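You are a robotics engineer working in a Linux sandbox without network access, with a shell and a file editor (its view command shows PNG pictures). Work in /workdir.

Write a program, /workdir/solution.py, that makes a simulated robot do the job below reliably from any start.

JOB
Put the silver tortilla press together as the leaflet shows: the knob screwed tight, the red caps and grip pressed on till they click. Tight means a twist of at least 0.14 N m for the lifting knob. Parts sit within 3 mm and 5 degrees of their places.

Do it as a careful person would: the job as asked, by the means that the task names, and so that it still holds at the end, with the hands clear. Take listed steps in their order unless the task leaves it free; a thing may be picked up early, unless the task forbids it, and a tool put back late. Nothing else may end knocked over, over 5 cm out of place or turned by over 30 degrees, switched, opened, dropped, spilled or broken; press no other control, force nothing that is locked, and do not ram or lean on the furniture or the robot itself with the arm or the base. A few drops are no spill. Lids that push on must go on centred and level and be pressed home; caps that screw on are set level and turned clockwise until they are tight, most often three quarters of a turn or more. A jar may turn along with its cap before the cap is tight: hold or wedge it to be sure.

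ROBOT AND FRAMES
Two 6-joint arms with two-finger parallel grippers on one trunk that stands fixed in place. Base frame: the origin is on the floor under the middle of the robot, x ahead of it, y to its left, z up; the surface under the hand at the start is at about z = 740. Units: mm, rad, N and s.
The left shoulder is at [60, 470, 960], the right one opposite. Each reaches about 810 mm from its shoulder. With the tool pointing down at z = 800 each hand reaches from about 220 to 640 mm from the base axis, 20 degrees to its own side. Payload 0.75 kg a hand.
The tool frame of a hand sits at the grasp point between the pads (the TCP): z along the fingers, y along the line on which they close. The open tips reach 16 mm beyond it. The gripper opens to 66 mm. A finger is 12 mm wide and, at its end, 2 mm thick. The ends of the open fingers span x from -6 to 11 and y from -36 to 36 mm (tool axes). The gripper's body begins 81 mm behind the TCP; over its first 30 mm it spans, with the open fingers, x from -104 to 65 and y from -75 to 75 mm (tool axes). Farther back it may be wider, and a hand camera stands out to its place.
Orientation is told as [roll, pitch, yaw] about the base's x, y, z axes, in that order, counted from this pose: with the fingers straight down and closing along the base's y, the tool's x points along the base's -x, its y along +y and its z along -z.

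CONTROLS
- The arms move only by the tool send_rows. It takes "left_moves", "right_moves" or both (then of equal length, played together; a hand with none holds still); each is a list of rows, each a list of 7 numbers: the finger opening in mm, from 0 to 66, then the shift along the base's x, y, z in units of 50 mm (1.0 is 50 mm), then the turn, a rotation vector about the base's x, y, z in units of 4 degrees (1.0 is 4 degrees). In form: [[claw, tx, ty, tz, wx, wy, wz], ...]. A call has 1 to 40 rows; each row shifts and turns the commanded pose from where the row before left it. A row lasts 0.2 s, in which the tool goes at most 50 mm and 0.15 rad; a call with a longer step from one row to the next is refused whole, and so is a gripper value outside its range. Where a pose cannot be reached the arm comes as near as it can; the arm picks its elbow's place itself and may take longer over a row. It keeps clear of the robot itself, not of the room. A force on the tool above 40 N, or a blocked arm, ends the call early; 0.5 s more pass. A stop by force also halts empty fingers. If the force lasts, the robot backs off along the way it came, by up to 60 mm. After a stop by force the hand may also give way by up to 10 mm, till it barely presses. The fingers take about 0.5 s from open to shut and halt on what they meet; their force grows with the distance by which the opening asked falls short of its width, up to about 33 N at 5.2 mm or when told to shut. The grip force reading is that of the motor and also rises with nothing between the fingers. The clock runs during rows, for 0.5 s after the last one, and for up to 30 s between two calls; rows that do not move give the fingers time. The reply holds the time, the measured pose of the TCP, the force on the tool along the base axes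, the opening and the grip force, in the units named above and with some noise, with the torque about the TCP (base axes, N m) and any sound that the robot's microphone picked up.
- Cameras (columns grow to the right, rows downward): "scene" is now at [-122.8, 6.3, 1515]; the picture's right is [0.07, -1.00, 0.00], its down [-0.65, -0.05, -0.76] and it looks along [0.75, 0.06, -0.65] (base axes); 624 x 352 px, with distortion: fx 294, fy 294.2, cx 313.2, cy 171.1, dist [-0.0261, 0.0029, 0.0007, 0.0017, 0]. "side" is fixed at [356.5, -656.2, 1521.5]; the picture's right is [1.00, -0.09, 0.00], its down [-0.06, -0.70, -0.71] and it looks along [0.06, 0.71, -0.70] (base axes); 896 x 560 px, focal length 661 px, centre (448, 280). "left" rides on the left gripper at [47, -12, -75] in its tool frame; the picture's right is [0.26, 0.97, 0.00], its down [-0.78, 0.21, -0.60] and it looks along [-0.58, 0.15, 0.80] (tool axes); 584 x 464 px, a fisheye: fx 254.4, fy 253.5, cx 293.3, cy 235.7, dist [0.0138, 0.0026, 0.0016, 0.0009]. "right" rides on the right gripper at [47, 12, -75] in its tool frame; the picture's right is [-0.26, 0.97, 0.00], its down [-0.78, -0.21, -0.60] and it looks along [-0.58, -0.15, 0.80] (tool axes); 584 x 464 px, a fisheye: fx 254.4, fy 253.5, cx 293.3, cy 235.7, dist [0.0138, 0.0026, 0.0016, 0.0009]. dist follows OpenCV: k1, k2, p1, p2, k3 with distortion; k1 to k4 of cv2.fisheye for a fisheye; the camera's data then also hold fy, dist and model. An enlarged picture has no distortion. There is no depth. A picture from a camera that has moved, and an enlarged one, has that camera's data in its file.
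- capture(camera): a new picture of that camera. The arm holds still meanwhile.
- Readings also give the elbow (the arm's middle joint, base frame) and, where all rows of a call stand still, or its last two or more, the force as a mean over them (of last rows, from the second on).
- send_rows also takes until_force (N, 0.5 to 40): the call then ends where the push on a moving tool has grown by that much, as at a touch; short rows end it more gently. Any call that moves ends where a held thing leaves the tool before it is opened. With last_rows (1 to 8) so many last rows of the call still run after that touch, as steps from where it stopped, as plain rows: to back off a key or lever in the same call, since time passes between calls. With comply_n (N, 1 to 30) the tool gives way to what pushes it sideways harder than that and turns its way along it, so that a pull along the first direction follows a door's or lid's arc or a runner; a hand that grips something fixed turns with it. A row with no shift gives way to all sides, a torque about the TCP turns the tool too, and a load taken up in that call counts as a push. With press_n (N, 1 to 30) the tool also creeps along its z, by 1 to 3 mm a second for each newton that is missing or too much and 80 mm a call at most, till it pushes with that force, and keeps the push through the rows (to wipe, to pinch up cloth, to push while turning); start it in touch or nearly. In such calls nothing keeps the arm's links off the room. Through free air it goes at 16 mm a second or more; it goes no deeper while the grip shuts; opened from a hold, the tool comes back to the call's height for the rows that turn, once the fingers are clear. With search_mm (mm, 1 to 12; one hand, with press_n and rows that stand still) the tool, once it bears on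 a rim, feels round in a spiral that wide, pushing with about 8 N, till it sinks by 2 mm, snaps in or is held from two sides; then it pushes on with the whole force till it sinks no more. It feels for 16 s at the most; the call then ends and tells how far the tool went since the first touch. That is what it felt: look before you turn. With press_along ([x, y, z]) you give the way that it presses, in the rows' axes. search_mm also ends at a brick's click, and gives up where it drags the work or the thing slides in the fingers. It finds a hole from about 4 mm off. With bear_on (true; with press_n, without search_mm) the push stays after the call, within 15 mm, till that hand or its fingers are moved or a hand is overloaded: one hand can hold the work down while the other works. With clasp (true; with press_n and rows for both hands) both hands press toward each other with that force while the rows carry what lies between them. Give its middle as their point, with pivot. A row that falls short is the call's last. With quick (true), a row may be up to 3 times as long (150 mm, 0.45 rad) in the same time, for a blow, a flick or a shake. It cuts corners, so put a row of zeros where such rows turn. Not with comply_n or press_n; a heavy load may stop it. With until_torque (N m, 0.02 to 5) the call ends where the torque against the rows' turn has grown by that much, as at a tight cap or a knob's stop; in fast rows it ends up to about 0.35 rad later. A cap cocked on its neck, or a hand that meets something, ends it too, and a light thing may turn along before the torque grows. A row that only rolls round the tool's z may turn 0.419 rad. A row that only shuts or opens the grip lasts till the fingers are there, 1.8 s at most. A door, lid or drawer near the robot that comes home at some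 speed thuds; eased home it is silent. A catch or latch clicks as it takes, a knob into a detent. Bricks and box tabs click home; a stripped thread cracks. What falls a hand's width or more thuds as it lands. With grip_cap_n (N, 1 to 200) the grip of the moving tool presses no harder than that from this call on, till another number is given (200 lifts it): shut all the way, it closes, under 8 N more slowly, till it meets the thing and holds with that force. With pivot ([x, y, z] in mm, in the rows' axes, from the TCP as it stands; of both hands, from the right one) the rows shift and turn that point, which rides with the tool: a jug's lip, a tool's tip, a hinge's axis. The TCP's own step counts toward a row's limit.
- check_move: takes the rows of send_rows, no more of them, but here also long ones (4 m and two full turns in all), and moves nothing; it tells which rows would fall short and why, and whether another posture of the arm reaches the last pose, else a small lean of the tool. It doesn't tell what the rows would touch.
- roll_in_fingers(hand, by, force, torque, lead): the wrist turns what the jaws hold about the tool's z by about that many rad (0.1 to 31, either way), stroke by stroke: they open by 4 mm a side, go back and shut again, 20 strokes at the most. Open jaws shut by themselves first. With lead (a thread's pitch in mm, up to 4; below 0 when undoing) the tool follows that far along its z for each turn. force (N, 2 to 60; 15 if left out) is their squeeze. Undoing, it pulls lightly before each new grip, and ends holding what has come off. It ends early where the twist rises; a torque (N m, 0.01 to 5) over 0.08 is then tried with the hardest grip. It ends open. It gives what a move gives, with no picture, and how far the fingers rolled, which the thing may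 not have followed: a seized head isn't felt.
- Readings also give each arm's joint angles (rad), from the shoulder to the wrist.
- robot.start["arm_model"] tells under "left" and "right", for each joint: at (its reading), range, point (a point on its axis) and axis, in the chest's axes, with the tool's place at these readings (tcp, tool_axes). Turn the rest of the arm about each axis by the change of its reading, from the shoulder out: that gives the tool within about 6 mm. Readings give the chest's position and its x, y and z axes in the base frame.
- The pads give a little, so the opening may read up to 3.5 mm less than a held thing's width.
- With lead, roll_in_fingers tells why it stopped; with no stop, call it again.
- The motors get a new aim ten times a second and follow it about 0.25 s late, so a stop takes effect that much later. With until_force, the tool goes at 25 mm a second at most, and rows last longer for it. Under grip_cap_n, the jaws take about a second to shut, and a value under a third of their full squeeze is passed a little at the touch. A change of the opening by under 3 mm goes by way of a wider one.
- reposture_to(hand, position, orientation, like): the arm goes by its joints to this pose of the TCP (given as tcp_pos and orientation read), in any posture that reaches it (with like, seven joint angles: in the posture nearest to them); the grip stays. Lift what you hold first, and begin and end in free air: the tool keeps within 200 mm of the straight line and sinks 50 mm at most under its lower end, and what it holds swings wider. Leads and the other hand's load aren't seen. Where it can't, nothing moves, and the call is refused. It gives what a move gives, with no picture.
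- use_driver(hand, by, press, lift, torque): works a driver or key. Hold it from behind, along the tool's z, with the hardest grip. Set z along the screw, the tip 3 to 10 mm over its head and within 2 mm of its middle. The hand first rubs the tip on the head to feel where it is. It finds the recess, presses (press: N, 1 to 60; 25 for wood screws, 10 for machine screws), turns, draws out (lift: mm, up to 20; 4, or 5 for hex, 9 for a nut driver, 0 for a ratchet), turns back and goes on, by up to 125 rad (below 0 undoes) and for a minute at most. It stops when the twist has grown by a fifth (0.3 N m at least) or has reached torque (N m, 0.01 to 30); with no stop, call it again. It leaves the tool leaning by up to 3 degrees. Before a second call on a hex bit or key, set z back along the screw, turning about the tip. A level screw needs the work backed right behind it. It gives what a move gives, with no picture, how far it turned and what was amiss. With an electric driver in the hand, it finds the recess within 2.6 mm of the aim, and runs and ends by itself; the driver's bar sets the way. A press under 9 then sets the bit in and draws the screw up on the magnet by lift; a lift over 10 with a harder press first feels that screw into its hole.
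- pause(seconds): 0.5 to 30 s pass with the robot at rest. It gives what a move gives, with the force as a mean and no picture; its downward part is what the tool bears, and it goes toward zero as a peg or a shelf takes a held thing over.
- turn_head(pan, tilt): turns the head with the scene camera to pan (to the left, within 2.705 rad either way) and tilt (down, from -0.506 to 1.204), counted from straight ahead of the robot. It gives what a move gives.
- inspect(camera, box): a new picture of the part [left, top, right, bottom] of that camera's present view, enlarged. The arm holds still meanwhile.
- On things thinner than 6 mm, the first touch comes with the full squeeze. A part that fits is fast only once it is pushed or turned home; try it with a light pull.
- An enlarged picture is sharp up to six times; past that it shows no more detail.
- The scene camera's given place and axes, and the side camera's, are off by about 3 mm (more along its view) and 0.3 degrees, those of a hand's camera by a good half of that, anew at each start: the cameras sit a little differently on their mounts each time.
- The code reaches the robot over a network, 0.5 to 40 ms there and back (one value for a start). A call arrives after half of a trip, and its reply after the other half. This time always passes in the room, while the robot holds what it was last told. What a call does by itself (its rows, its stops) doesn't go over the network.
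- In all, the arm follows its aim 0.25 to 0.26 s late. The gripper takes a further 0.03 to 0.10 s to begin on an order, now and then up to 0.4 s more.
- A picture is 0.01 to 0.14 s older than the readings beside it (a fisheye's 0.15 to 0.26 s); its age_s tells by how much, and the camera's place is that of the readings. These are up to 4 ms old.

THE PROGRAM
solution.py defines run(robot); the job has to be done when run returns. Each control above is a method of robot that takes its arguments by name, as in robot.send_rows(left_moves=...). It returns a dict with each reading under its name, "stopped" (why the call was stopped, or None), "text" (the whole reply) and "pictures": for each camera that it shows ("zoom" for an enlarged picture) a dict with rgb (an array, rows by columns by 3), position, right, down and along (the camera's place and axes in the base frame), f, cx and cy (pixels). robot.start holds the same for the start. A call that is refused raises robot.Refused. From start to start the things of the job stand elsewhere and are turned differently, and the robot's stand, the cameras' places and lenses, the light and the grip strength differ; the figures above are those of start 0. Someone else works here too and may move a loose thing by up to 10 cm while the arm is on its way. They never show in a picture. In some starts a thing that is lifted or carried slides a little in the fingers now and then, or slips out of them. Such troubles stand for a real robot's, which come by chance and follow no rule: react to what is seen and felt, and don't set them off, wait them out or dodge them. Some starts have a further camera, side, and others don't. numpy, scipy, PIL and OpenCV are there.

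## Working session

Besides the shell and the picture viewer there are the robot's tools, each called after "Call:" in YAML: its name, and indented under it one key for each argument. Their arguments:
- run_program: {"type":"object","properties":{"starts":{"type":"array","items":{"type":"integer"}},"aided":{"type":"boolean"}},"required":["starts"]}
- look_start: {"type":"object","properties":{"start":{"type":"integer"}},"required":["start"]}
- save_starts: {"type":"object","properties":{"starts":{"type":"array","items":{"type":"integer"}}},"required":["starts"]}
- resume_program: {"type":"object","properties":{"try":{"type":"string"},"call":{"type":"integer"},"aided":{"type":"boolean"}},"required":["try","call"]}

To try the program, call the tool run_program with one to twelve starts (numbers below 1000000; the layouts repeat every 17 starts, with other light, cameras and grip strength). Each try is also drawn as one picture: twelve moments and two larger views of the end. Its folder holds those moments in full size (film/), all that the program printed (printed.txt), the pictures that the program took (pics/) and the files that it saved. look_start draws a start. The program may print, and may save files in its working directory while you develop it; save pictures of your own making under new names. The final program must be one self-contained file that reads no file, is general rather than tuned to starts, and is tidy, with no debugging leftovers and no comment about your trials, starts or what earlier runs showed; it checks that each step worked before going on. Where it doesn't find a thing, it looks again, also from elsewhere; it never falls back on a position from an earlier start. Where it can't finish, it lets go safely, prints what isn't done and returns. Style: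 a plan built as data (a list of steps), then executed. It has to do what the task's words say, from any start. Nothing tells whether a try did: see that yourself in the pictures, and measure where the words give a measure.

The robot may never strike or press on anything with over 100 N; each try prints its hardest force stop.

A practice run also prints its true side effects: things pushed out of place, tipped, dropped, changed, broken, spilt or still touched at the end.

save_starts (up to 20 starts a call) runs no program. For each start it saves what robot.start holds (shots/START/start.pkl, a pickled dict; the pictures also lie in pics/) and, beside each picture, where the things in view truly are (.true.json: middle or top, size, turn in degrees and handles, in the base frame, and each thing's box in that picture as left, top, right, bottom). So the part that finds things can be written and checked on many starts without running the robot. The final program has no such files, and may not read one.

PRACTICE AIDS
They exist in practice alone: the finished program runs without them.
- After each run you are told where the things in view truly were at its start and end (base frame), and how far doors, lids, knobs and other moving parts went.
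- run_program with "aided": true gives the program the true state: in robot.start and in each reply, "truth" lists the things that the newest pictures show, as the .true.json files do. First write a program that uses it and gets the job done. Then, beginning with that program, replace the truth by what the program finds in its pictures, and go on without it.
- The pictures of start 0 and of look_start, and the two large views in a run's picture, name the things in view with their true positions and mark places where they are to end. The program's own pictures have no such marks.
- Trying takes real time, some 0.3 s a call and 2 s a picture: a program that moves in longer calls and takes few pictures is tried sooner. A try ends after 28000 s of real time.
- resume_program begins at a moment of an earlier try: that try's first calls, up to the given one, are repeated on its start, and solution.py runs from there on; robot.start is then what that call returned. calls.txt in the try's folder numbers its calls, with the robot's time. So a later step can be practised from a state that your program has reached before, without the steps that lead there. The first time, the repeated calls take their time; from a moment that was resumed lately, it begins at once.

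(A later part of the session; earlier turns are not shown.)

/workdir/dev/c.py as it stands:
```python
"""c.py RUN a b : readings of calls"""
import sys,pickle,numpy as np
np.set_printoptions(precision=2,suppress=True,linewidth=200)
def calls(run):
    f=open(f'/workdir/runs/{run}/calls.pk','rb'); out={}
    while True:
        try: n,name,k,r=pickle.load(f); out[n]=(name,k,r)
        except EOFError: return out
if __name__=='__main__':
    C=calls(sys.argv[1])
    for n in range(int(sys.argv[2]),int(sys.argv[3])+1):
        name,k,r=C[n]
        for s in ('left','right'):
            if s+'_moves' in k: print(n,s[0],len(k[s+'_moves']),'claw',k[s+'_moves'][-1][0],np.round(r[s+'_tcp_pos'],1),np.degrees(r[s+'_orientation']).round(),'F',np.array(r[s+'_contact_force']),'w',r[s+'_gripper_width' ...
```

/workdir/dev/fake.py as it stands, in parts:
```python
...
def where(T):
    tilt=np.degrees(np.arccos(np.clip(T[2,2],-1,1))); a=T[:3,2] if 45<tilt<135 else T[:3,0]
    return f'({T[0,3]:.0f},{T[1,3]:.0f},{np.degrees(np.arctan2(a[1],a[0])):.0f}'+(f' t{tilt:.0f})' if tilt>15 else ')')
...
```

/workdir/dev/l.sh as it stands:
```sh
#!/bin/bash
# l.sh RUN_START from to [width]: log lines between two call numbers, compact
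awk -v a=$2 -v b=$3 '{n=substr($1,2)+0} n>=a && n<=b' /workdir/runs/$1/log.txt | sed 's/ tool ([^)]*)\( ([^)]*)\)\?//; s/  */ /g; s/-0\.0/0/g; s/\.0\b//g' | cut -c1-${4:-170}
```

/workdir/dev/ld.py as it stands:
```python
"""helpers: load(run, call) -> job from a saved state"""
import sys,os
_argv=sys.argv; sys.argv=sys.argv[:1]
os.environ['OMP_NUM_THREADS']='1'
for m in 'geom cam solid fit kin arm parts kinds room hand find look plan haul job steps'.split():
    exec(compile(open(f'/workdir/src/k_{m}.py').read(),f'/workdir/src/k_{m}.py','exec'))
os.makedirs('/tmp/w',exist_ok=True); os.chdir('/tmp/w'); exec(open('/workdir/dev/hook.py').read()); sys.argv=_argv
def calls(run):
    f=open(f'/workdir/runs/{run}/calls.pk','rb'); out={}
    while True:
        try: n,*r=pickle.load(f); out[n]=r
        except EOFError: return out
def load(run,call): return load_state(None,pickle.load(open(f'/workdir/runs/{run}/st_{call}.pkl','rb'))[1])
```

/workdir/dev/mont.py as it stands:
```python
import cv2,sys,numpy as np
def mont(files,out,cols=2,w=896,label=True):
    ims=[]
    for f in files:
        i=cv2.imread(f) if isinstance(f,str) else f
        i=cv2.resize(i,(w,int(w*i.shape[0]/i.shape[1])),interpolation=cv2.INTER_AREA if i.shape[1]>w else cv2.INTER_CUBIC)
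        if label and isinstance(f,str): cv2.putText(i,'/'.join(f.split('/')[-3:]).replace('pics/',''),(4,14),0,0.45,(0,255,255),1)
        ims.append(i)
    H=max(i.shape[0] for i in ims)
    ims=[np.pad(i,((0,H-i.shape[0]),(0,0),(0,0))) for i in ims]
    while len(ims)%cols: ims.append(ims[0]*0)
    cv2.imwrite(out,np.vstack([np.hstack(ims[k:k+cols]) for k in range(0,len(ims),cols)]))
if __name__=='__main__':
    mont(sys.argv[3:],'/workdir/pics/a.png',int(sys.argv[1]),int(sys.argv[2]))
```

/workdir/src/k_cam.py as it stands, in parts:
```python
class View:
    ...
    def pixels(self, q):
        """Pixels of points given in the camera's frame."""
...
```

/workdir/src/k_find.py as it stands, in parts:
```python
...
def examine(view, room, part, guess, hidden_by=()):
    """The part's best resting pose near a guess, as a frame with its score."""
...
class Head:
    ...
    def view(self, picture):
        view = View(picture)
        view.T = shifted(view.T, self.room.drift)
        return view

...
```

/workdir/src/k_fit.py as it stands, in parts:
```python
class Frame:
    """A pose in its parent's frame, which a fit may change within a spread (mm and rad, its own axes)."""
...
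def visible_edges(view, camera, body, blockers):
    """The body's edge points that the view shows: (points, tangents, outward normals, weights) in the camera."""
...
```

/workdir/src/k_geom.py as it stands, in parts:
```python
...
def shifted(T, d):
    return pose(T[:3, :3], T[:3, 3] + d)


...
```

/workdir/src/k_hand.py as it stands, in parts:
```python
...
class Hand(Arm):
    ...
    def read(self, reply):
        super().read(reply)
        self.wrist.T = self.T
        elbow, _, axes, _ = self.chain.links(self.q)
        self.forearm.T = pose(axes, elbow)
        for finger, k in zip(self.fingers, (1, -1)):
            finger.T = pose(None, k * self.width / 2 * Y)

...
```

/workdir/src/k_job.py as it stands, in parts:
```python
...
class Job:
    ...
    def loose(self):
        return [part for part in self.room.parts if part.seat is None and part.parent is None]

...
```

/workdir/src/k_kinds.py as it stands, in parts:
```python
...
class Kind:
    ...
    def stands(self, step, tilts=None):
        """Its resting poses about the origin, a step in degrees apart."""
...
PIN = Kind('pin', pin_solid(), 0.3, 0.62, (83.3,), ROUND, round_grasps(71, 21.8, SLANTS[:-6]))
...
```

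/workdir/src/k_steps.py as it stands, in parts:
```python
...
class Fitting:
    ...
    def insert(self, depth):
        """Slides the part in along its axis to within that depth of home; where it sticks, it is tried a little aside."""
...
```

```bash
cd /workdir; grep -E '^\[(730|733|739|815|820|830|834|888|892|899|903|912|916|925) ' runs/042_start13/log.txt | grep -o -E '^\[[0-9]+|slip.*' | tr '\n' ' '; python3 dev/mont.py 2 1000 runs/042_start13/ov/0739.jpg runs/042_start13/ov/0834.jpg runs/042_start13/ov/0899.jpg runs/042_start13/ov/0925.jpg; cat src/k_fit.py
```

```text
[730 [733 slip(-3.6 -0.9 1.5 -1.0 -2.6 0.1) [739 slip(-3.6 -0.9 1.5 -1.0 -2.6 0.1) [739 [815 slip(3.8 0.0 2.2 -0.4 -4.5 0.9) [815 [820 slip(3.3 -0.0 3.2 -0.8 -2.1 0.3) [820 [830 slip(3.3 -0.0 3.2 -0.8 -2.1 0.3) [830 slip(6.4 -0.3 2.5 -0.7 -1.1 0.0) [830 [834 slip(6.8 -0.5 2.4 -0.6 0.8 -0.5) [834 [888 slip(1.1 -1.1 -0.7 -0.7 -3.1 0.7) [888 [892 slip(1.2 -1.5 -0.5 -1.2 -2.7 0.6) [892 [899 slip(1.2 -1.5 -2.2 -1.3 -4.0 0.9) [899 [903 slip(2.7 -1.6 -2.4 -0.9 -6.4 0.7) [903 [912 slip(2.9 -1.9 -3.4 -0.6 -10.8 0.5) [912 [916 slip(4.5 -2.1 -3.4 -0.1 -16.1 0.3) [916 [925 slip(5.7 -2.4 -3.6 -0.3 -23.1 -0.1) [925 class Frame:
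    """A pose in its parent's frame, which a fit may change within a spread (mm and rad, its own axes)."""

    def __init__(self, T, spread=None, parent=None, solid=None):
        self.T, self.start, self.parent, self.solid = T.copy(), T.copy(), parent, solid
        self.spread = None if spread is None else np.repeat(spread, 6 // len(spread)).astype(float)
        self.score = self.count = 0.0

    @property
    def world(self):
        return self.T if self.parent is None else self.parent.world @ self.T

    def loose(self):
        above = [] if self.parent is None else self.parent.loose()
        return above + ([] if self.spread is None else [self])

    def moved(self):
        d = inv(self.start) @ self.T
        return np.r_[d[:3, 3], rotvec(d[:3, :3])]


def visible_edges(view, camera, body, blockers):
    """The body's edge points that the view shows: (points, tangents, outward normals, weights) in the camera."""
    eye = camera.world[:3, 3]
    T = body.world
    e = body.solid.outline(apply(inv(T), eye))
    M = inv(camera.world) @ T
    q = apply(M, e[:, :3])
    e = e[(e[:, 9] > 0) & (q[:, 2] > 8) & view.inside(view.pixels(q), 4)]
    if body.solid.tone != 'any':
        e = e[np.abs(e[:, 6:9]).sum(1) + (e[:, 9] > 0.99) > 0]
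    for other in [body] + [b for b in blockers if b is not body]:
        back = inv(other.world)
        if len(e):
            e = e[~other.solid.hides(apply(back @ T, e[:, :3]), apply(back, eye))]
    return apply(M, e[:, :3]), e[:, 3:6] @ M[:3, :3].T, e[:, 6:9] @ M[:3, :3].T, e[:, 9]


class Match:
    """Picture edges found across the edges of one body in one view."""

    def __init__(self, view, camera, body, blockers, reach):
        self.view, self.camera, self.body = view, camera, body
        q, t, out, self.weight = visible_edges(view, camera, body, blockers)
        self.local = apply(inv(body.world) @ camera.world, q)
        if not len(q):
            return
        self.uv = view.pixels(q)
        along = unit(view.pixels(q + 0.2 * t) - self.uv)
        self.normal = along[:, ::-1] * (1, -1)
        facing = np.sign(((view.pixels(q + 0.2 * out) - self.uv) * self.normal).sum(1))
        self.scale = view.f[0] / np.median(np.linalg.norm(q, axis=1))
        step = max(0.6, reach * self.scale / 9)
        level = int(np.clip(np.log2(step) + 0.3, 0, 3))
        s = np.arange(-24, 25) * step
        image = view.level(level, body.solid.tone)
        centre = self.uv[:, None] + s[:, None] * self.normal[:, None]
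        gap = max(1.5, step) * along[:, None]
        lanes = [view.sample(image, (centre + k * gap) / 2 ** level).reshape(len(q), len(s), -1) for k in (-1, 0, 1)]
        mean = sum(lanes) / 3
        slope = (mean[:, 2:] - mean[:, :-2]) / (2 * step / 2 ** level)
        g = np.linalg.norm(slope, axis=-1)
        crossing = np.linalg.norm(lanes[2] - lanes[0], axis=-1)[:, 1:-1] / (2 * max(1.5, step) / 2 ** level)
        clean = np.maximum(g - 1.2 * crossing, 0)
        if body.solid.tone != 'any':
            clean *= slope[..., 0] * facing[:, None] <= 0
        lo, mid, hi = g[:, :-2], g[:, 1:-1], g[:, 2:]
        peak = (mid > lo) & (mid >= hi)
        clean = clean[:, 1:-1] ** 2
        self.strength = peak * clean / (clean + 16.0)
        self.offset = s[2:-2] + step * np.clip(0.5 * (lo - hi) / np.minimum(lo - 2 * mid + hi, -1e-6), -0.5, 0.5)
        best = np.argsort(-self.strength, axis=1)[:, :10]
        self.strength, self.offset = (np.take_along_axis(a, best, 1) for a in (self.strength, self.offset))

    def pull(self, reach):
        """For each point, the pixels to its likely edge and the trust in them."""
        q = apply(inv(self.camera.world) @ self.body.world, self.local)
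        uv = self.view.pixels(q)
        gap = self.offset - ((uv - self.uv) * self.normal).sum(1)[:, None]
        sigma = max(reach * self.scale, 0.9)
        a = self.strength * np.exp(-0.5 * (gap / sigma) ** 2)
        total = a.sum(1) + 1e-9
        slope = np.stack([((self.view.pixels(q + 0.05 * e) - uv) * self.normal).sum(1) / 0.05 for e in (X, Y, Z)], 1)
        return (a * gap).sum(1) / total, self.weight * total / (total + 0.25), slope, sigma, a.max(1)

    def rows(self, slope, frames):
        p = apply(self.body.world, self.local)
        slope = slope @ self.camera.world[:3, :3].T
        J = np.zeros((len(p), 6 * len(frames)))
        for sign, chain in ((1, self.body.loose()), (-1, self.camera.loose())):
            for f in chain:
                T, i = f.world, 6 * frames.index(f)
                s = slope @ T[:3, :3]
                J[:, i:i + 6] += sign * np.hstack([s, np.cross(apply(inv(T), p), s)])
        return J


def adjust(matches, frames, reach):
    prior = np.concatenate([np.maximum(f.spread, 1e-5) for f in frames] + [[]]) ** -2.0
    for _ in range(4 if frames else 0):
        H = np.diag(prior)
        g = -prior * np.concatenate([f.moved() for f in frames])
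        for m in matches:
            gap, trust, slope, sigma, _ = m.pull(reach)
            J = m.rows(slope, frames)
            w = trust / (2.0 * sigma) ** 2
            H += (J.T * w) @ J
            g += (J.T * w) @ gap
        for f, d in zip(frames, 1.3 * np.linalg.solve(H, g).reshape(-1, 6)):
            f.T = f.T @ pose(rot(d[3:]), d[:3])


def loose_frames(shots, bodies):
    return list(dict.fromkeys(f for x in list(bodies) + [c for _, c in shots] for f in x.loose()))


def fit(shots, bodies, blockers=(), reach=6.0, finest=0.25):
    """Moves the loose frames till the bodies' edges lie on those of the (view, camera) shots; scores each body."""
    blockers = list(bodies) + list(blockers)
    while True:
        matches = [m for m in (Match(v, c, b, blockers, reach) for v, c in shots for b in bodies) if len(m.local)]
        adjust(matches, loose_frames(shots, bodies), reach)
        if reach <= finest:
            break
        reach = max(reach * 0.55, finest)
    for m in matches:
        m.count, m.hits = m.weight.sum(), m.weight @ m.pull(1.3 * reach)[4]
    for b in bodies:
        b.count = sum(m.count for m in matches if m.body is b)
        b.score = sum(m.hits for m in matches if m.body is b) / (b.count + 3)
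    return matches


def sweep_scores(view, camera, body, blockers, shifts, level, most=160):
    """How well the body's edges lie on the picture's for each of its shifts in the room."""
    q, t, out, weight = (a[::len(a) // most + 1] for a in visible_edges(view, camera, body, blockers))
    if len(q) < 8:
        return np.zeros(len(shifts))
    uv = view.pixels(q)
    normal = (view.pixels(q + 0.2 * t) - uv)[:, ::-1] * (1, -1)
    normal *= np.where(((view.pixels(q + 0.2 * out) - uv) * normal).sum(1) < 0, -1, 1)[:, None]
    way = np.rint(np.arctan2(normal[:, 1], normal[:, 0]) * 8 / np.pi).astype(int) % 16
    maps = view.edge_maps(level, body.solid.tone)
    uv = np.rint(view.pixels(q + (shifts @ camera.world[:3, :3])[:, None]) / 2 ** level).astype(int)
    u, v = np.clip(uv[..., 0], 0, maps.shape[2] - 1), np.clip(uv[..., 1], 0, maps.shape[1] - 1)
    return maps[way, v, u] @ weight / (weight.sum() + 3)


def grid(u, v, span, step):
    a = np.arange(-int(span / step + 0.5), int(span / step + 0.5) + 1) * step
    return (a[:, None, None] * u + a[None, :, None] * v).reshape(-1, 3)


def seek(view, camera, body, blockers, span, turns):
    """Looks for the body within span mm of its pose and turned by one of the rotation vectors; gives the best match."""
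    T, eye = body.world, Frame(camera.world)
    middle = apply(T, body.solid.centre)
    sight = middle - eye.T[:3, 3]
    scale = view.f[0] / max(norm(sight), 40)
    level = int(np.clip(np.log2(min(span / 10, body.solid.radius / 7) * scale) + 0.3, 0, 2))
    step = 1.4 * 2 ** level / scale
    deep = min(span / 2, 0.07 * norm(sight))
    depths = range(-2, 3) if span > 2.5 * deep else range(-1, 2)
    shifts = np.vstack([grid(*across(unit(sight)), span, step) + k * deep * unit(sight) for k in depths])
    blockers, found = [b for b in blockers if b is not body], []
    for w in turns:
        trial = Frame(pose(rot(w) @ T[:3, :3], middle + rot(w) @ (T[:3, 3] - middle)), solid=body.solid)
        scores = sweep_scores(view, eye, trial, blockers, shifts, level) - 0.02 * (shifts ** 2).sum(1) / span ** 2
        for _ in range(2):
            i = scores.argmax()
            found.append((scores[i], shifted(trial.T, shifts[i])))
            scores[np.linalg.norm(np.cross(shifts - shifts[i], unit(sight)), axis=1) < 3 * step] = -1
    best = None
    for _, T in sorted(found, key=lambda x: -x[0])[:3]:
        centre = Frame(pose(None, apply(T, body.solid.centre)), (8.0, 0.06))
        for m in fit([(view, eye)], [Frame(inv(centre.T) @ T, parent=centre, solid=body.solid)], blockers, 1.5 * step, 0.4):
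            if best is None or m.body.score > best.body.score:
                best = m
    return best


def track(shots, bodies, blockers, sought, span):
    """Like fit, from a poorer guess: some bodies are first sought within span mm in each picture by itself."""
    matches = []
    for view, camera in shots:
        for body in sought:
            turns = [a * Z for a in ((0, -0.06, 0.06) if body.solid.radius > 60 else (0,))]
            carried = camera.parent in body.loose()
            m = seek(view, camera, body, list(bodies) + list(blockers), 10.0 if carried else span, turns)
            if m is not None and m.body.score > 0.36 and m.count > 15:
                m.body, m.camera = body, camera
                matches.append(m)
    for reach in (span, span / 2, span / 4, 3.0, 1.5):
        adjust(matches, loose_frames(shots, bodies), reach)
    return fit(shots, bodies, blockers, 2.0)
```

View /workdir/pics/a.png

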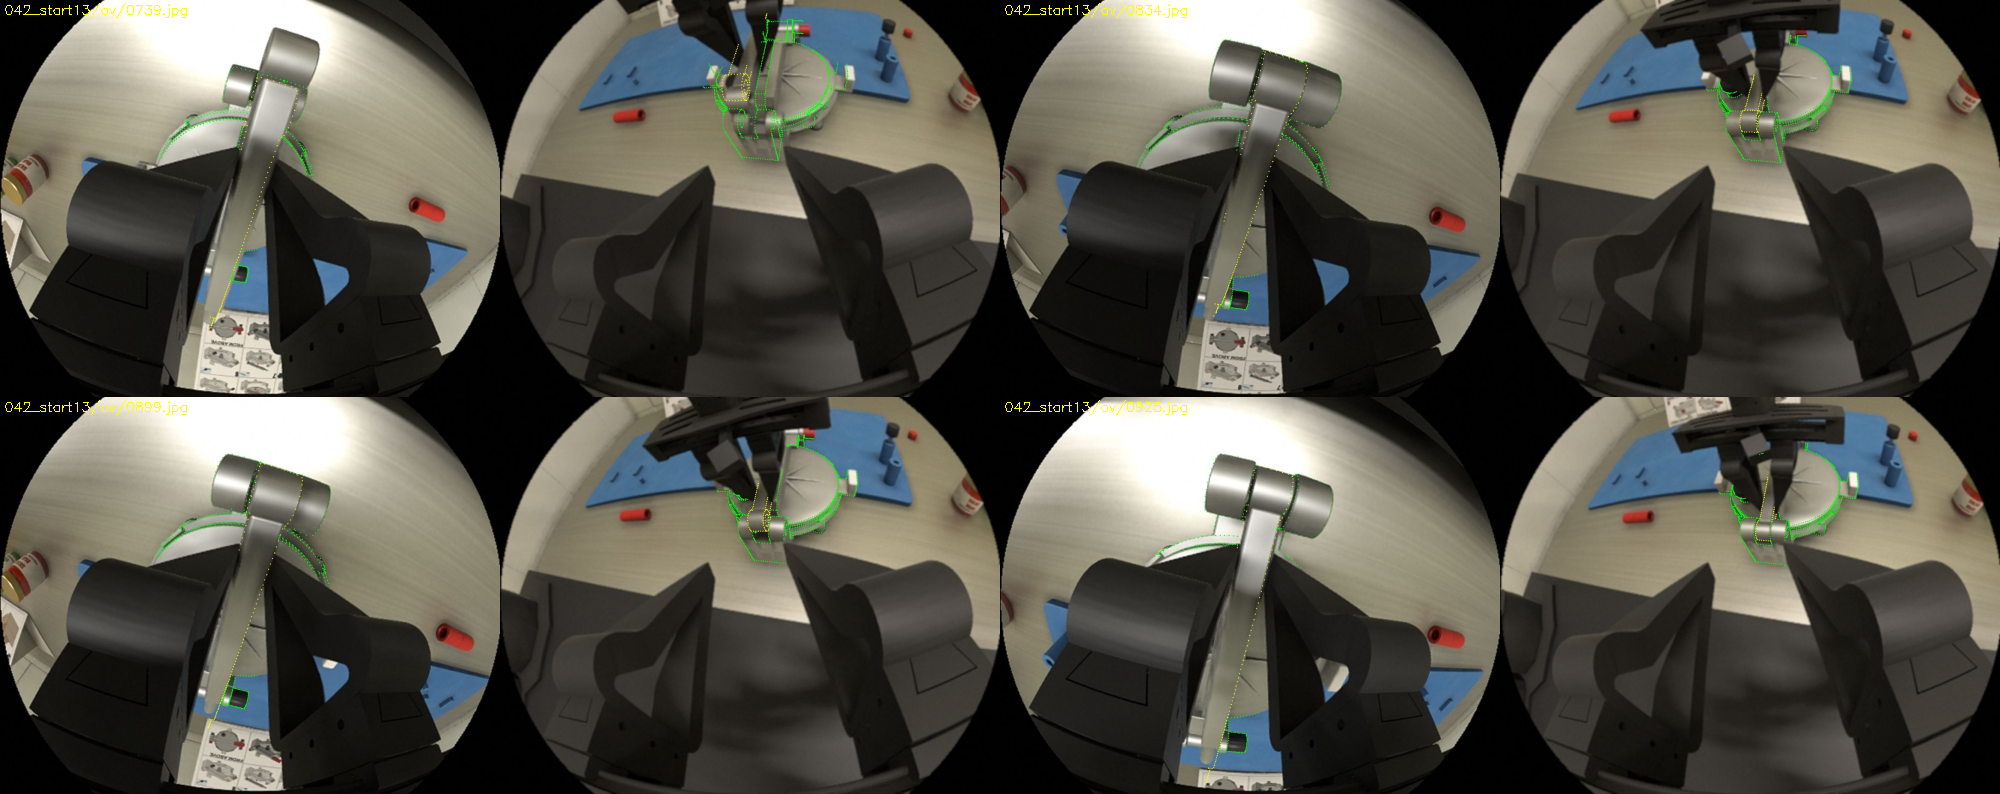

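```bash
cd /workdir; cat src/k_find.py; grep -E 'survey|put' runs/042_start5/log.txt | grep -o -E '^\[[0-9]+|put.*|pin\([^)]*\)' | tr '\n' ' '; echo;  grep -E 'survey|put|TROUBLE' runs/042_start3/log.txt | grep -o -E '^\[[0-9]+|put.*|pin\([^)]*\)|cap\([^)]*\)|TROUBLE.*' | tr '\n' ' '
```

```text
def find_board(view):
    """The pose of the blue board in a picture of the whole bench, or None."""
    c = view.level(0)
    blue = (c[..., 2] - c[..., 0] > 22) & (c[..., 2] > c[..., 1])
    count, labels, stats, _ = cv2.connectedComponentsWithStats(blue.astype(np.uint8))
    if count < 2:
        return None
    uv = np.argwhere(labels == 1 + stats[1:, 4].argmax())[:, ::-1]
    middle, size, angle = cv2.minAreaRect(view.on_level(uv, BOARD_TOP)[:, :2].astype(np.float32))
    if abs(min(size) - 335) < 30 and abs(max(size) - 785) < 40:
        yaw = np.radians(angle + 90 * (size[0] > size[1]))
        board = Frame(pose(rot(Z * wrap(2 * yaw) / 2), (*middle, 0)), (10, 10, 0, 0, 0, 0.03), solid=BOARD)
        fit([(view, Frame(view.T))], [board], reach=8.0, finest=2.5)
        return board.T


def riding(body, riders):
    """Copies of the parts that ride on a part, placed on a trial frame of it."""
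    return [Frame(T, parent=body, solid=solid) for T, solid in riders]


def peaks(view, kind, stands, places, blockers, riders, level, count, spacing):
    """The poses, out of the stands at the places, whose edges fit the picture best; each with its score."""
    camera = Frame(view.T)
    places = places[view.inside(view.project(places), 3)]
    cells = np.unique((places[:, :2] - places[:, :2].min(0, initial=1e4)) // 260, axis=0, return_inverse=True)[1].ravel()
    scores = np.zeros((len(stands), len(places)))
    for cell in set(cells):
        some = places[cells == cell]
        middle = some.mean(0)
        for row, T in zip(scores, stands):
            body = Frame(shifted(T, middle), solid=kind.solid)
            row[cells == cell] = sweep_scores(view, camera, body, blockers + riding(body, riders), some - middle, level,
                                              100 if spacing else 160)
    found = []
    while len(found) < count and scores.max(initial=0) > 0.03:
        i, j = np.unravel_index(scores.argmax(), scores.shape)
        found.append((scores[i, j], shifted(stands[i], places[j])))
        if spacing:
            scores[:, np.linalg.norm(places - places[j], axis=1) < spacing] = 0
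        else:
            scores[[k for k, T in enumerate(stands) if norm(T[:3, :3] - stands[i][:3, :3]) < 0.5]] = 0
    return found


def toned(view, camera, body, blockers):
    """The share of a red or dark part that shows its tone in the picture."""
    solid, T = body.solid, body.world
    if solid.tone == 'any':
        return 1.0
    core = solid.centre * Z + (solid.edges[:, :3] - solid.centre * Z) * np.resize((0.3, 0.55, 0.8), len(solid.edges))[:, None]
    p = apply(T, core)
    for other in blockers:
        back = inv(other.world)
        p = p[~other.solid.hides(apply(back, p), apply(back, camera.world[:3, 3]))]
    if len(p) < 10:
        return 0.0
    image, to_camera = view.level(0, solid.tone), inv(camera.world)
    values = view.sample(image, view.pixels(apply(to_camera, p))[None])
    if solid.tone == 'red':
        return float((values > 40).mean())
    around = view.sample(image, view.pixels(apply(to_camera @ T, 3.2 * core - 2.2 * solid.centre * Z))[None])
    return float((values > np.percentile(around, 25) + 40).mean())


def mouth_up(view, camera, cap):
    """Whether the cap's end that faces the camera is its open one; None if no end shows well."""
    M = inv(camera.world) @ cap.world
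    eye = apply(inv(M), np.zeros(3))
    height = 0.0 if eye[2] < 9 else cap.solid.high[2]
    if abs(unit(eye - height * Z)[2]) < 0.33:
        return None
    disc = grid(X, Y, 8, 1.0)
    r = np.linalg.norm(disc, axis=1)
    red = view.sample(view.level(0)[..., 0], view.pixels(apply(M, disc + height * Z))[None])[0]
    return bool(np.percentile(red[r < 5.5], 12) < 0.87 * np.median(red[(r > 6) & (r < 8.5)]))


def turned_over(part):
    """The pose of a round part with its ends swapped."""
    return part.T @ pose(rot(X * np.pi), part.solid.high[2] * Z)


def examine(view, room, part, guess, hidden_by=()):
    """The part's best resting pose near a guess, as a frame with its score."""
    kind, camera, middle = part.kind, Frame(view.T), apply(guess, part.solid.centre)
    others = [p for p in room.parts if p.found and p is not part and not p.rides_on(part)]
    blockers, riders = others + [room.sockets, room.board, *hidden_by], room.riders(part)
    scale = view.f[0] / norm(middle - view.T[:3, 3])
    level = int(np.clip(np.log2(np.clip(kind.solid.radius / 30, 1.1, 2.6) * scale) + 0.5, 0, 2))
    places = middle + grid(X, Y, 14 + 0.15 * kind.solid.radius, 1.3 * 2 ** level / scale)
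    stands = kind.stands(np.clip(400 / kind.solid.radius, 4, 20))
    starts = []
    for z in sorted(set(room.on_floor(places)[:, 2])):
        level_places = places * (1, 1, 0) + z * Z
        fits = np.sign(z - TABLE - 6) * room.inward(level_places) > (-4 if z > TABLE or kind is BASE else 4)
        starts += peaks(view, kind, stands, level_places[fits], blockers, riders, level, 3, 0)
    starts += peaks(view, kind, [shifted(guess, -middle)], places, blockers, riders, level, 1, 0)
    found = [Frame(guess, solid=kind.solid)]
    for _, T in starts:
        T = room.standing(T) if kind is BASE else T
        centre = Frame(pose(None, apply(T, kind.solid.centre)), (5, 5, 0.7, 0.02, 0.02, 0.15))
        body = Frame(inv(centre.T) @ T, parent=centre, solid=kind.solid)
        fit([(view, camera)], [body], blockers + riding(body, riders), 2 * 2 ** level / scale, 0.5 / scale)
        body.T, body.parent = body.world, None
        p = part.points(body.T)
        buried = [other.solid.depth(apply(inv(other.world), p)) > -1 for other in others]
        buried.append((room.inward(p) > 3.5) & (p[:, 2] < BOARD_TOP - 5))
        body.score *= toned(view, camera, body, blockers) ** 2 * (np.any(buried, 0).mean() < 0.08)
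        found.append(body)
    in_holder = found[-1].score > 0.55 and room.in_holder(kind, found[-1].T)
    best = found[-1] if in_holder else max(found, key=lambda b: b.score * b.count ** 0.4)
    best.score += 0.15 * in_holder
    if kind is CAP and mouth_up(view, camera, best) == (apply(inv(best.T), view.T[:3, 3])[2] >= 9):
        best.T = turned_over(best)
    return best


def candidates(views, room, part):
    """Where in wide pictures the part may be, likeliest first."""
    kind, found = part.kind, []
    stands = kind.stands({LEVER: 6, PIN: 15, BASE: 12, UPPER: 12}.get(kind, 30), (0,) if kind in (CAP, KNOB) else None)
    for view in views:
        scale = view.f[0] / max(view.T[2, 3] - TABLE, 100) / 1.25
        level = int(np.clip(np.log2(2.5 * scale) + 0.5, 0, 2))
        places = room.places(1.3 * 2 ** level / scale)
        places = places[view.inside(view.project(places), 3)]
        for back, solid in room.obstacles(part):
            p = apply(back, places + 15 * Z)
            places = places[(solid.depth(p) < -2.5) & ~solid.hides(p, apply(back, view.T[:3, 3]), -2.0)]
        found += peaks(view, kind, stands, places, [], room.riders(part), level, 4, 24 + 0.3 * kind.solid.radius)
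    found = [T for _, T in sorted(found, key=lambda x: -x[0])]
    return [T for i, T in enumerate(found) if all(norm(apply(T - S, kind.solid.centre)) > 12 for S in found[:i])][:8]


class Head:
    """The head's camera, which finds the board and the parts on the bench."""

    def __init__(self, robot, room):
        self.robot, self.room, self.wide, self.tiles = robot, room, None, []

    def view(self, picture):
        view = View(picture)
        view.T = shifted(view.T, self.room.drift)
        return view

    def overlook(self, pan):
        """Takes a picture of the whole bench; tells whether the board is in it."""
        self.robot.turn_head(pan=pan, tilt=0.93)
        self.wide, self.tiles = self.view(self.robot.capture(camera='scene')['pictures']['scene']), []
        board = find_board(self.wide)
        if board is not None:
            self.room.lay_out(board)
        return board is not None

    def closeup(self, point, size):
        wide = self.wide
        whole = vec(wide.width, wide.height)
        half = whole / wide.height * np.clip(0.5 * size * wide.f[0] / apply(inv(wide.T), point)[2], 30, 120)
        middle = np.clip(wide.project(point), half, whole - half)
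        box = np.r_[middle - half, middle + half].astype(int).tolist()
        return self.view(self.robot.inspect(camera='scene', box=box)['pictures']['zoom'])

    def guesses(self, part):
        """Where the part was last seen, the board's holders for it, then the likeliest places on the whole bench."""
        yield [part.world] if part.found else []
        yield self.room.holders(part.kind)
        if not self.tiles:
            middle = self.room.board.T[:3, 3] + TABLE * Z
            self.tiles = [self.closeup(middle + (x, y, 0), 340) for x in (-220, 60) for y in (-370, 0, 370)]
        for T in candidates(self.tiles, self.room, part):
            yield [T]

    def locate(self, part):
        best = Frame(part.world)
        for group in self.guesses(part):
            for T in group:
                view = self.closeup(apply(T, part.solid.centre), 2.6 * part.solid.radius)
                best = max(best, examine(view, self.room, part, T), key=lambda b: b.score)
            if best.score > part.kind.score:
                break
        part.found = best.score > 0.7 * part.kind.score
        part.seen_close &= norm(apply(best.T, part.solid.centre) - part.middle) < 12
        if part.found and not part.seen_close:
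            part.attach(None, best.T)
[29 pin(446,-240,752 y-2 t0) pin(506,-239,752 y-3 t0) [43 put (290,-230,740 y45 t0) [73 put (299,-341,740 y30 t0) [98 put (268,-98,744 y60 t83) [124 put (265,181,744 y60 t83) [151 put (267,-80,744 y60 t83) [183 put (345,234,744 y90 t83) [262 pin(260,180,743 y59 t83) pin(342,230,743 y88 t83) [763 pin(508,-83,756 y92 t84) [857 pin(506,-82,756 y91 t84) [930 pin(504,-81,756 y91 t84) 
[30 pin(575,-284,752 y-2 t0) pin(514,-285,752 y-4 t0) cap(416,-180,740 y4 t0) cap(650,-336,751 y-111 t89) [44 put (293,145,740 y-75 t0) [54 TROUBLE the cap is not where it should be @ bring_near park hop put release look [76 pin(578,-281,752 y-5 t1) pin(517,-282,752 y-2 t0) cap(309,146,740 y6 t0) cap(653,-333,751 y-111 t89) [93 put (421,-270,740 y30 t0) [120 put (328,-336,740 y-150 t0) [172 pin(573,-282,752 y-7 t1) pin(513,-283,752 y-4 t0) cap(305,145,740 y4 t0) cap(648,-334,751 y-111 t89) [211 pin(573,-283,752 y-10 t1) pin(513,-283,752 y-12 t1) cap(305,145,740 y-6 t0) cap(648,-335,751 y-111 t89) [565 put (250,20,751 y-60 t1) [786 TROUBLE the pin does not slide home @ slip_in insert [788 put (360,-231,744 y-30 t83) [824 pin(836,-103,744 y-96 t83) cap(645,-332,751 y-110 t89) [832 TROUBLE no hand can pick up the pin @ slip_in bring fetch picks [858 pin(831,43,744 y100 t84) cap(645,-331,751 y-111 t89) [865 TROUBLE no hand can pick up the pin @ slip_in bring fetch picks 
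```

```bash
cd /workdir; ls runs/042_start3/pics | sed -n '/^79[0-9]_/p;/^80[0-9]_/p;/^81[0-9]_/p' | grep png | tr '\n' ' '; ls runs/042_start3/pics | tail -5; ls runs/042_start5/pics | wc -l; python3 - <<'P'
import sys; sys.path.insert(0,'/workdir/dev')
from c import calls
for run,a,b in (('042_start3',798,826),('042_start5',744,764)):
    C=calls(run); print([(n,C[n][0][:4],C[n][1].get('box')) for n in range(a,b)])
P
```

```text
792_right.png 793_left.png 801_right.png 802_left.png 810_right.png 811_left.png 819_right.png 902_zoom.png
906_left.json
906_left.png
909_left.json
909_left.png
514
[(798, 'capt', None), (799, 'send', None), (800, 'turn', None), (801, 'capt', None), (802, 'insp', [260, 122, 459, 235]), (803, 'insp', [368, 159, 474, 219]), (804, 'insp', [380, 122, 486, 182]), (805, 'insp', [378, 108, 484, 168]), (806, 'insp', [340, 133, 532, 242]), (807, 'insp', [227, 121, 412, 225]), (808, 'insp', [121, 109, 301, 211]), (809, 'insp', [347, 79, 510, 171]), (810, 'insp', [250, 70, 408, 159]), (811, 'insp', [160, 62, 313, 148]), (812, 'insp', [196, 122, 303, 182]), (813, 'insp', [249, 60, 356, 120]), (814, 'insp', [367, 158, 474, 218]), (815, 'insp', [332, 67, 439, 127]), (816, 'insp', [261, 61, 367, 121]), (817, 'insp', [314, 66, 420, 126]), (818, 'insp', [289, 64, 395, 124]), (819, 'insp', [302, 64, 408, 124]), (820, 'insp', [206, 123, 312, 183]), (821, 'insp', [390, 103, 496, 163]), (822, 'insp', [389, 103, 496, 163]), (823, 'insp', [208, 132, 314, 192]), (824, 'insp', [424, 147, 530, 207]), (825, 'send', None)]
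[(744, 'capt', None), (745, 'send', None), (746, 'turn', None), (747, 'capt', None), (748, 'insp', [249, 125, 463, 246]), (749, 'insp', [156, 96, 305, 180]), (750, 'insp', [198, 153, 305, 213]), (751, 'insp', [373, 138, 479, 198]), (752, 'insp', [371, 122, 478, 182]), (753, 'insp', [325, 147, 535, 265]), (754, 'insp', [202, 133, 404, 247]), (755, 'insp', [88, 120, 284, 230]), (756, 'insp', [335, 86, 512, 185]), (757, 'insp', [231, 76, 402, 172]), (758, 'insp', [133, 67, 299, 160]), (759, 'insp', [198, 153, 305, 213]), (760, 'insp', [311, 75, 418, 135]), (761, 'insp', [306, 119, 412, 179]), (762, 'insp', [228, 151, 334, 211]), (763, 'insp', [388, 137, 495, 197])]
```

```bash
cd /workdir; ls runs/042_start3/pics | grep zoom.png | tail -45 | tr '\n' ' '; echo; ls runs/042_start5/pics | grep zoom.png | tail -70 | tr '\n' ' '
```

```text
847_zoom.png 848_zoom.png 849_zoom.png 850_zoom.png 851_zoom.png 852_zoom.png 853_zoom.png 854_zoom.png 855_zoom.png 856_zoom.png 857_zoom.png 858_zoom.png 859_zoom.png 860_zoom.png 861_zoom.png 862_zoom.png 863_zoom.png 864_zoom.png 865_zoom.png 866_zoom.png 867_zoom.png 868_zoom.png 880_zoom.png 881_zoom.png 882_zoom.png 883_zoom.png 884_zoom.png 885_zoom.png 886_zoom.png 887_zoom.png 888_zoom.png 889_zoom.png 890_zoom.png 891_zoom.png 892_zoom.png 893_zoom.png 894_zoom.png 895_zoom.png 896_zoom.png 897_zoom.png 898_zoom.png 899_zoom.png 900_zoom.png 901_zoom.png 902_zoom.png 
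247_zoom.png 248_zoom.png 249_zoom.png 250_zoom.png 251_zoom.png 252_zoom.png 253_zoom.png 254_zoom.png 255_zoom.png 257_zoom.png 258_zoom.png 259_zoom.png 260_zoom.png 261_zoom.png 262_zoom.png 263_zoom.png 264_zoom.png 265_zoom.png 266_zoom.png 267_zoom.png 268_zoom.png 269_zoom.png 271_zoom.png 272_zoom.png 273_zoom.png 274_zoom.png 275_zoom.png 276_zoom.png 277_zoom.png 278_zoom.png 279_zoom.png 280_zoom.png 281_zoom.png 282_zoom.png 283_zoom.png 284_zoom.png 285_zoom.png 286_zoom.png 287_zoom.png 288_zoom.png 290_zoom.png 291_zoom.png 292_zoom.png 293_zoom.png 796_zoom.png 797_zoom.png 798_zoom.png 799_zoom.png 800_zoom.png 801_zoom.png 802_zoom.png 803_zoom.png 804_zoom.png 805_zoom.png 806_zoom.png 807_zoom.png 808_zoom.png 809_zoom.png 810_zoom.png 811_zoom.png 902_zoom.png 903_zoom.png 904_zoom.png 905_zoom.png 906_zoom.png 976_zoom.png 977_zoom.png 978_zoom.png 979_zoom.png 980_zoom.png 
```

```bash
cd /workdir; python3 dev/mont.py 3 560 runs/042_start3/pics/847_zoom.png runs/042_start3/pics/857_zoom.png runs/042_start3/pics/865_zoom.png runs/042_start5/pics/798_zoom.png runs/042_start5/pics/807_zoom.png runs/042_start5/pics/809_zoom.png
```

```text
(no output)
```

View /workdir/pics/a.png

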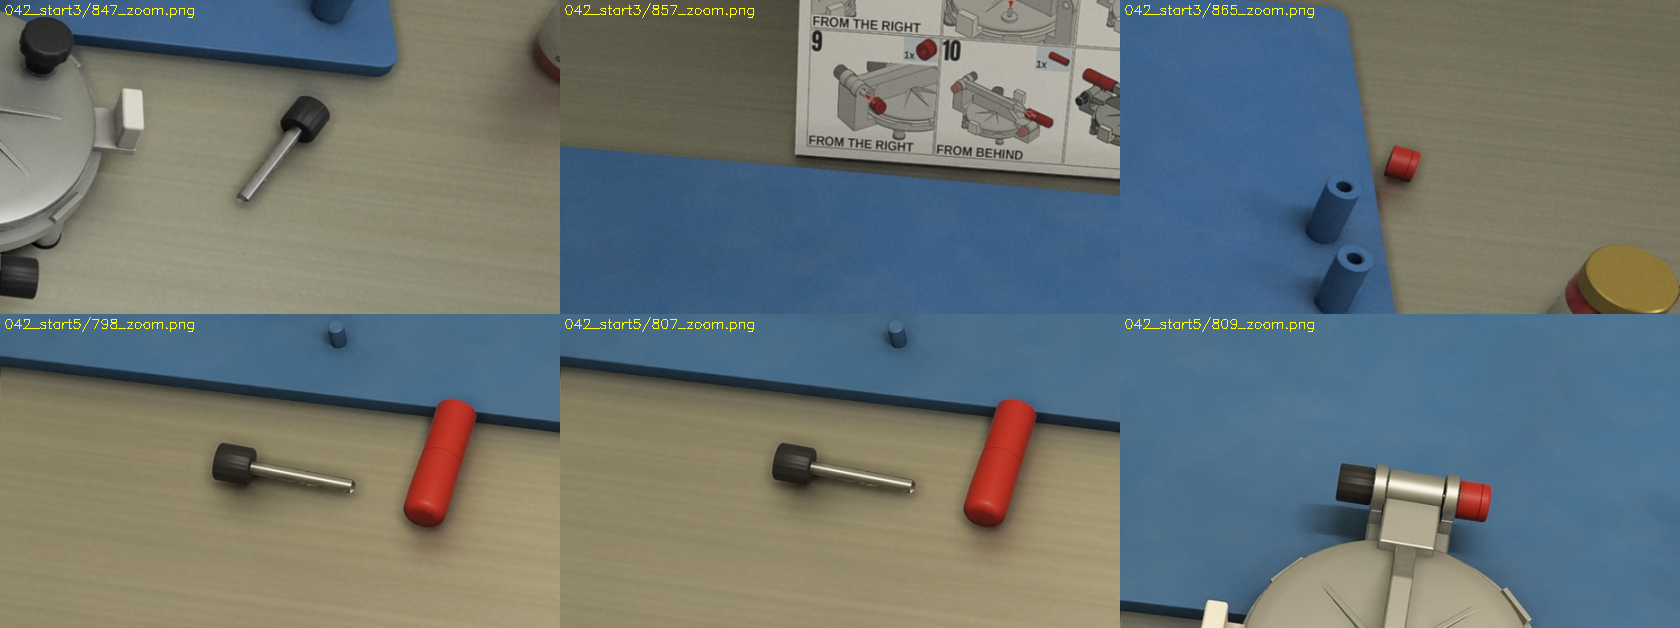

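```bash
cd /workdir; cat src/k_cam.py | sed -n 1,92p; cat >> dev/ld.py <<'P'
import json
def picture(run,name):
    d=json.load(open(f'/workdir/runs/{run}/pics/{name}.json')); d['rgb']=cv2.imread(f'/workdir/runs/{run}/pics/{name}.png')[...,::-1].copy(); return d
def draw_on(view,bodies,blockers=(),camera=None,k=1):
    im=cv2.resize(view.rgb[...,::-1],None,fx=k,fy=k)
    for b in bodies:
        for u,v in view.pixels(visible_edges(view,camera or Frame(view.T),b,list(blockers))[0])*k+(k-1)/2: cv2.circle(im,(int(u*4),int(v*4)),4,(0,255,0),-1,8,2)
    return im
P
python3 - <<'P'
exec(open('/workdir/dev/ld.py').read())
ims=[]
for run,call,name,T0 in (('042_start5',668,'798_zoom',None),('042_start3',670,'847_zoom',1)):
    job=load(run,call); pin=[p for p in job.loose() if p.kind is PIN][0]
    v=job.head.view(picture(run,name)); print(job.room.drift,where(pin.T))
    if T0: pin.T=[T for T in PIN.stands(30)][2]; pin.T=shifted(pin.T,(392,-245,740))
    b=examine(v,job.room,pin,pin.T); print(b.score,b.count,where(b.T)); ims.append(draw_on(v,[b]))
cv2.imwrite('/workdir/pics/a.png',np.hstack(ims))
P
```

```text
class View:
    """A picture with its camera: projects points of the base frame and casts rays."""

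    def __init__(self, pic):
        self.rgb = pic['rgb']
        self.height, self.width = self.rgb.shape[:2]
        u, _, vt = np.linalg.svd(np.column_stack([pic['right'], pic['down'], pic['along']]))
        self.T = pose(u @ vt, pic['position'])
        self.f = vec(pic['f'], pic.get('fy', pic['f']))
        self.c = vec(pic['cx'], pic['cy']) - 0.5
        self.model = pic.get('model') if pic.get('dist') is not None else None
        self.dist = np.array(pic['dist'], float) if self.model else None
        self.levels = {}

    def level(self, n, tone='any'):
        """The picture halved n times, as colours with the dark tones spread or as the strength of one tone."""
        if (n, tone) not in self.levels:
            if n:
                image = cv2.pyrDown(self.level(n - 1, tone))
            elif tone == 'red':
                c = self.level(0)
                image = 1.5 * np.clip(c[..., 0] - np.maximum(c[..., 1], c[..., 2]), 0, 90)
            elif tone == 'dark':
                image = -1.5 * self.level(0).max(-1)
            else:
                image = 16 * np.sqrt(cv2.GaussianBlur(self.rgb.astype(np.float32), (0, 0), 0.8) + 8)
            self.levels[n, tone] = image
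        return self.levels[n, tone]

    def edge_maps(self, n, tone):
        """For sixteen directions of an edge's normal, how much each pixel of a level looks like such an edge."""
        if ('edges', n, tone) not in self.levels:
            image = self.level(n, tone)
            gx, gy = (np.atleast_3d(cv2.Sobel(image, -1, k, 1 - k) / 8) for k in (1, 0))
            slopes = [np.cos(a) * gx + np.sin(a) * gy for a in np.arange(16, dtype=np.float32) * np.float32(np.pi / 8)]
            sizes = [np.linalg.norm(g, axis=-1) for g in slopes[:8]]
            maps = []
            for k, slope in enumerate(slopes):
                clean = np.maximum(sizes[k % 8] - 1.2 * sizes[(k + 4) % 8], 0) ** 2
                clean *= tone == 'any' or slope[..., 0] < 0
                edge = clean / (clean + (25.0 if tone == 'any' else 100.0))
                maps.append(cv2.GaussianBlur(edge, (0, 0), 0.8) - 0.8 * cv2.GaussianBlur(edge, (0, 0), 5))
            self.levels['edges', n, tone] = np.array(maps)
        return self.levels['edges', n, tone]

    def pixels(self, q):
        """Pixels of points given in the camera's frame."""
        if self.model == 'fisheye':
            r = np.hypot(q[..., 0], q[..., 1]) + 1e-9
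            t = np.arctan2(r, q[..., 2])
            k, t2 = self.dist, t * t
            xy = q[..., :2] * (t * (1 + t2 * (k[0] + t2 * (k[1] + t2 * (k[2] + t2 * k[3])))) / r)[..., None]
        else:
            xy = q[..., :2] / np.maximum(q[..., 2:], 1e-3)
            if self.model:
                k1, k2, p1, p2, k3 = self.dist
                x, y = xy[..., 0], xy[..., 1]
                r2 = np.minimum(x * x + y * y, 4.0)
                g = 1 + r2 * (k1 + r2 * (k2 + r2 * k3))
                xy = np.stack([x * g + 2 * p1 * x * y + p2 * (r2 + 2 * x * x),
                               y * g + p1 * (r2 + 2 * y * y) + 2 * p2 * x * y], -1)
        return xy * self.f + self.c

    def project(self, p):
        return self.pixels(apply(inv(self.T), p))

    def rays(self, uv):
        xy = (np.asarray(uv, float) - self.c) / self.f
        if self.model == 'fisheye':
            td = np.linalg.norm(xy, axis=-1, keepdims=True) + 1e-9
            k, t = self.dist, td
            for _ in range(6):
                t2 = t * t
                t = td / (1 + t2 * (k[0] + t2 * (k[1] + t2 * (k[2] + t2 * k[3]))))
            q = np.concatenate([xy / td * np.sin(t), np.cos(t)], -1)
        else:
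            q = np.concatenate([xy, np.ones(xy.shape[:-1] + (1,))], -1)
            for _ in range(6 if self.model else 0):
                q[..., :2] += xy - (self.pixels(q) - self.c) / self.f
        return unit(q) @ self.T[:3, :3].T

    def on_level(self, uv, z):
        d = self.rays(uv)
        return self.T[:3, 3] + d * ((z - self.T[2, 3]) / d[..., 2])[..., None]

    def inside(self, uv, margin=0):
        lit = self.model != 'fisheye' or np.linalg.norm(uv - self.c, axis=-1) < self.width / 2 - 6 - margin
        return lit & (uv >= margin).all(-1) & (uv <= vec(self.width, self.height) - 1 - margin).all(-1)

    def sample(self, image, uv):
        uv = uv.astype(np.float32)
        return cv2.remap(image, uv[..., 0], uv[..., 1], cv2.INTER_LINEAR, borderMode=cv2.BORDER_REPLICATE)
[1.6 1.1 0. ] (344,229,743 y88 t83)
0.5169605334880736 154.0 (344,229,743 y88 t82)
[-3.1  1.6  0. ] (572,-282,752 y-10 t1)
0.5458110837148559 151.5 (364,-223,743 y-33 t83)
```

View /workdir/pics/a.png

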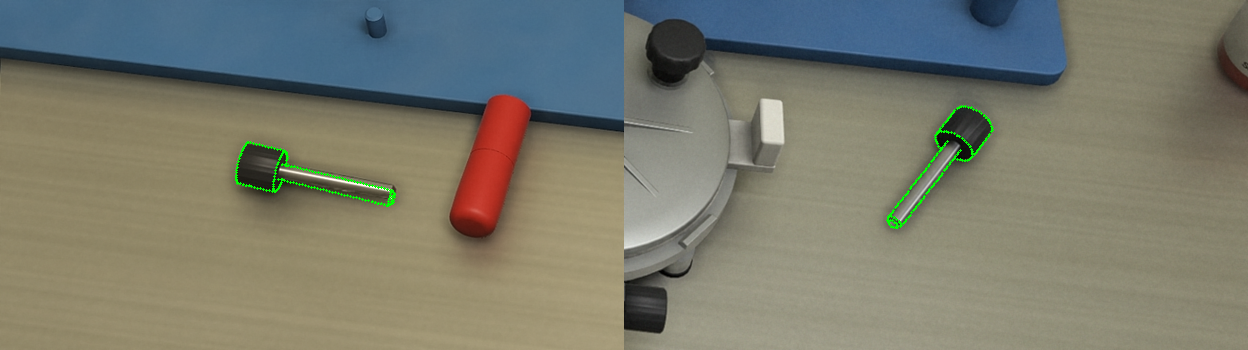

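```bash
cd /workdir; dev/l.sh 042_start3 30 54 150; python3 dev/mont.py 3 600 runs/042_start3/ov/0044.jpg runs/042_start3/ov/0047.jpg runs/042_start3/ov/0054.jpg; python3 dev/c.py 042_start3 45 53
```

```text
[30 8/183] survey base(619,96,753 y91 t1) upper(632,-147,752 y-89 t1) lower(693,337,753 y-89 t1) lever(554,430,771 y-179 t0) pin(575,-284,752 y-2 t0) 
[30 8/209] take right cap (416,-180,740 y4 t0) s-40 c0.5
[35 108/231] look r 32 ok cap:0.70/59 (-0.5 -6.3 -1.1) 
[38 110/236] look r 3 ok cap:0.78/58 (-0.2 -0.7 -6.5) 
[41 113/239] pinched w20.8 off (0.5 -0.3 0.7 -0.1 0.2 -0.1)
[44 116/244] look r 3 ok cap:0.74/46 (0.8 -0.8 -3.6) slip(0.4 -0.8 -3.6 -0.1 2 -0.1)
[44 116/244] put (293,145,740 y-75 t0)
[47 123/256] look r 3 ok cap:0.77/48 (0.3 -0.3 0.3) slip(0.8 -1.1 -3.3 -0.1 1.3 0)
[54 130/266] look r 32 FAIL cap:0.39/59 (0 0 0) 
[54 130/266] TROUBLE the cap is not where it should be @ bring_near park hop put release look
45 r 28 claw 0.0 [295.6 136.2 799.2] [ -1.  38. -75.] F [-4.  -7.9  1.5] w 20.8 q 
48 r 4 claw 0.0 [295.8 139.4 768.9] [ -1.  39. -76.] F [1.7 2.5 0.9] w 20.8 q 
49 r 5 claw 0.0 [295.  140.3 753.1] [ -1.  40. -76.] F [-4.1 -6.2  6.7] w 20.8 q 
50 r 2 claw 0.0 [295.2 140.5 753.1] [ -1.  40. -76.] F [ 1.2  3.4 -0.4] w 20.8 q 
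51 r 1 claw 35.8 [295.9 140.  751.9] [ -1.  40. -76.] F [ 3.7  5.2 -1.3] w 35.8 q 
52 r 4 claw 35.8 [301.3 111.8 782.7] [ -1.  40. -76.] F [ 4.3  6.8 -3.7] w 35.8 q 
```

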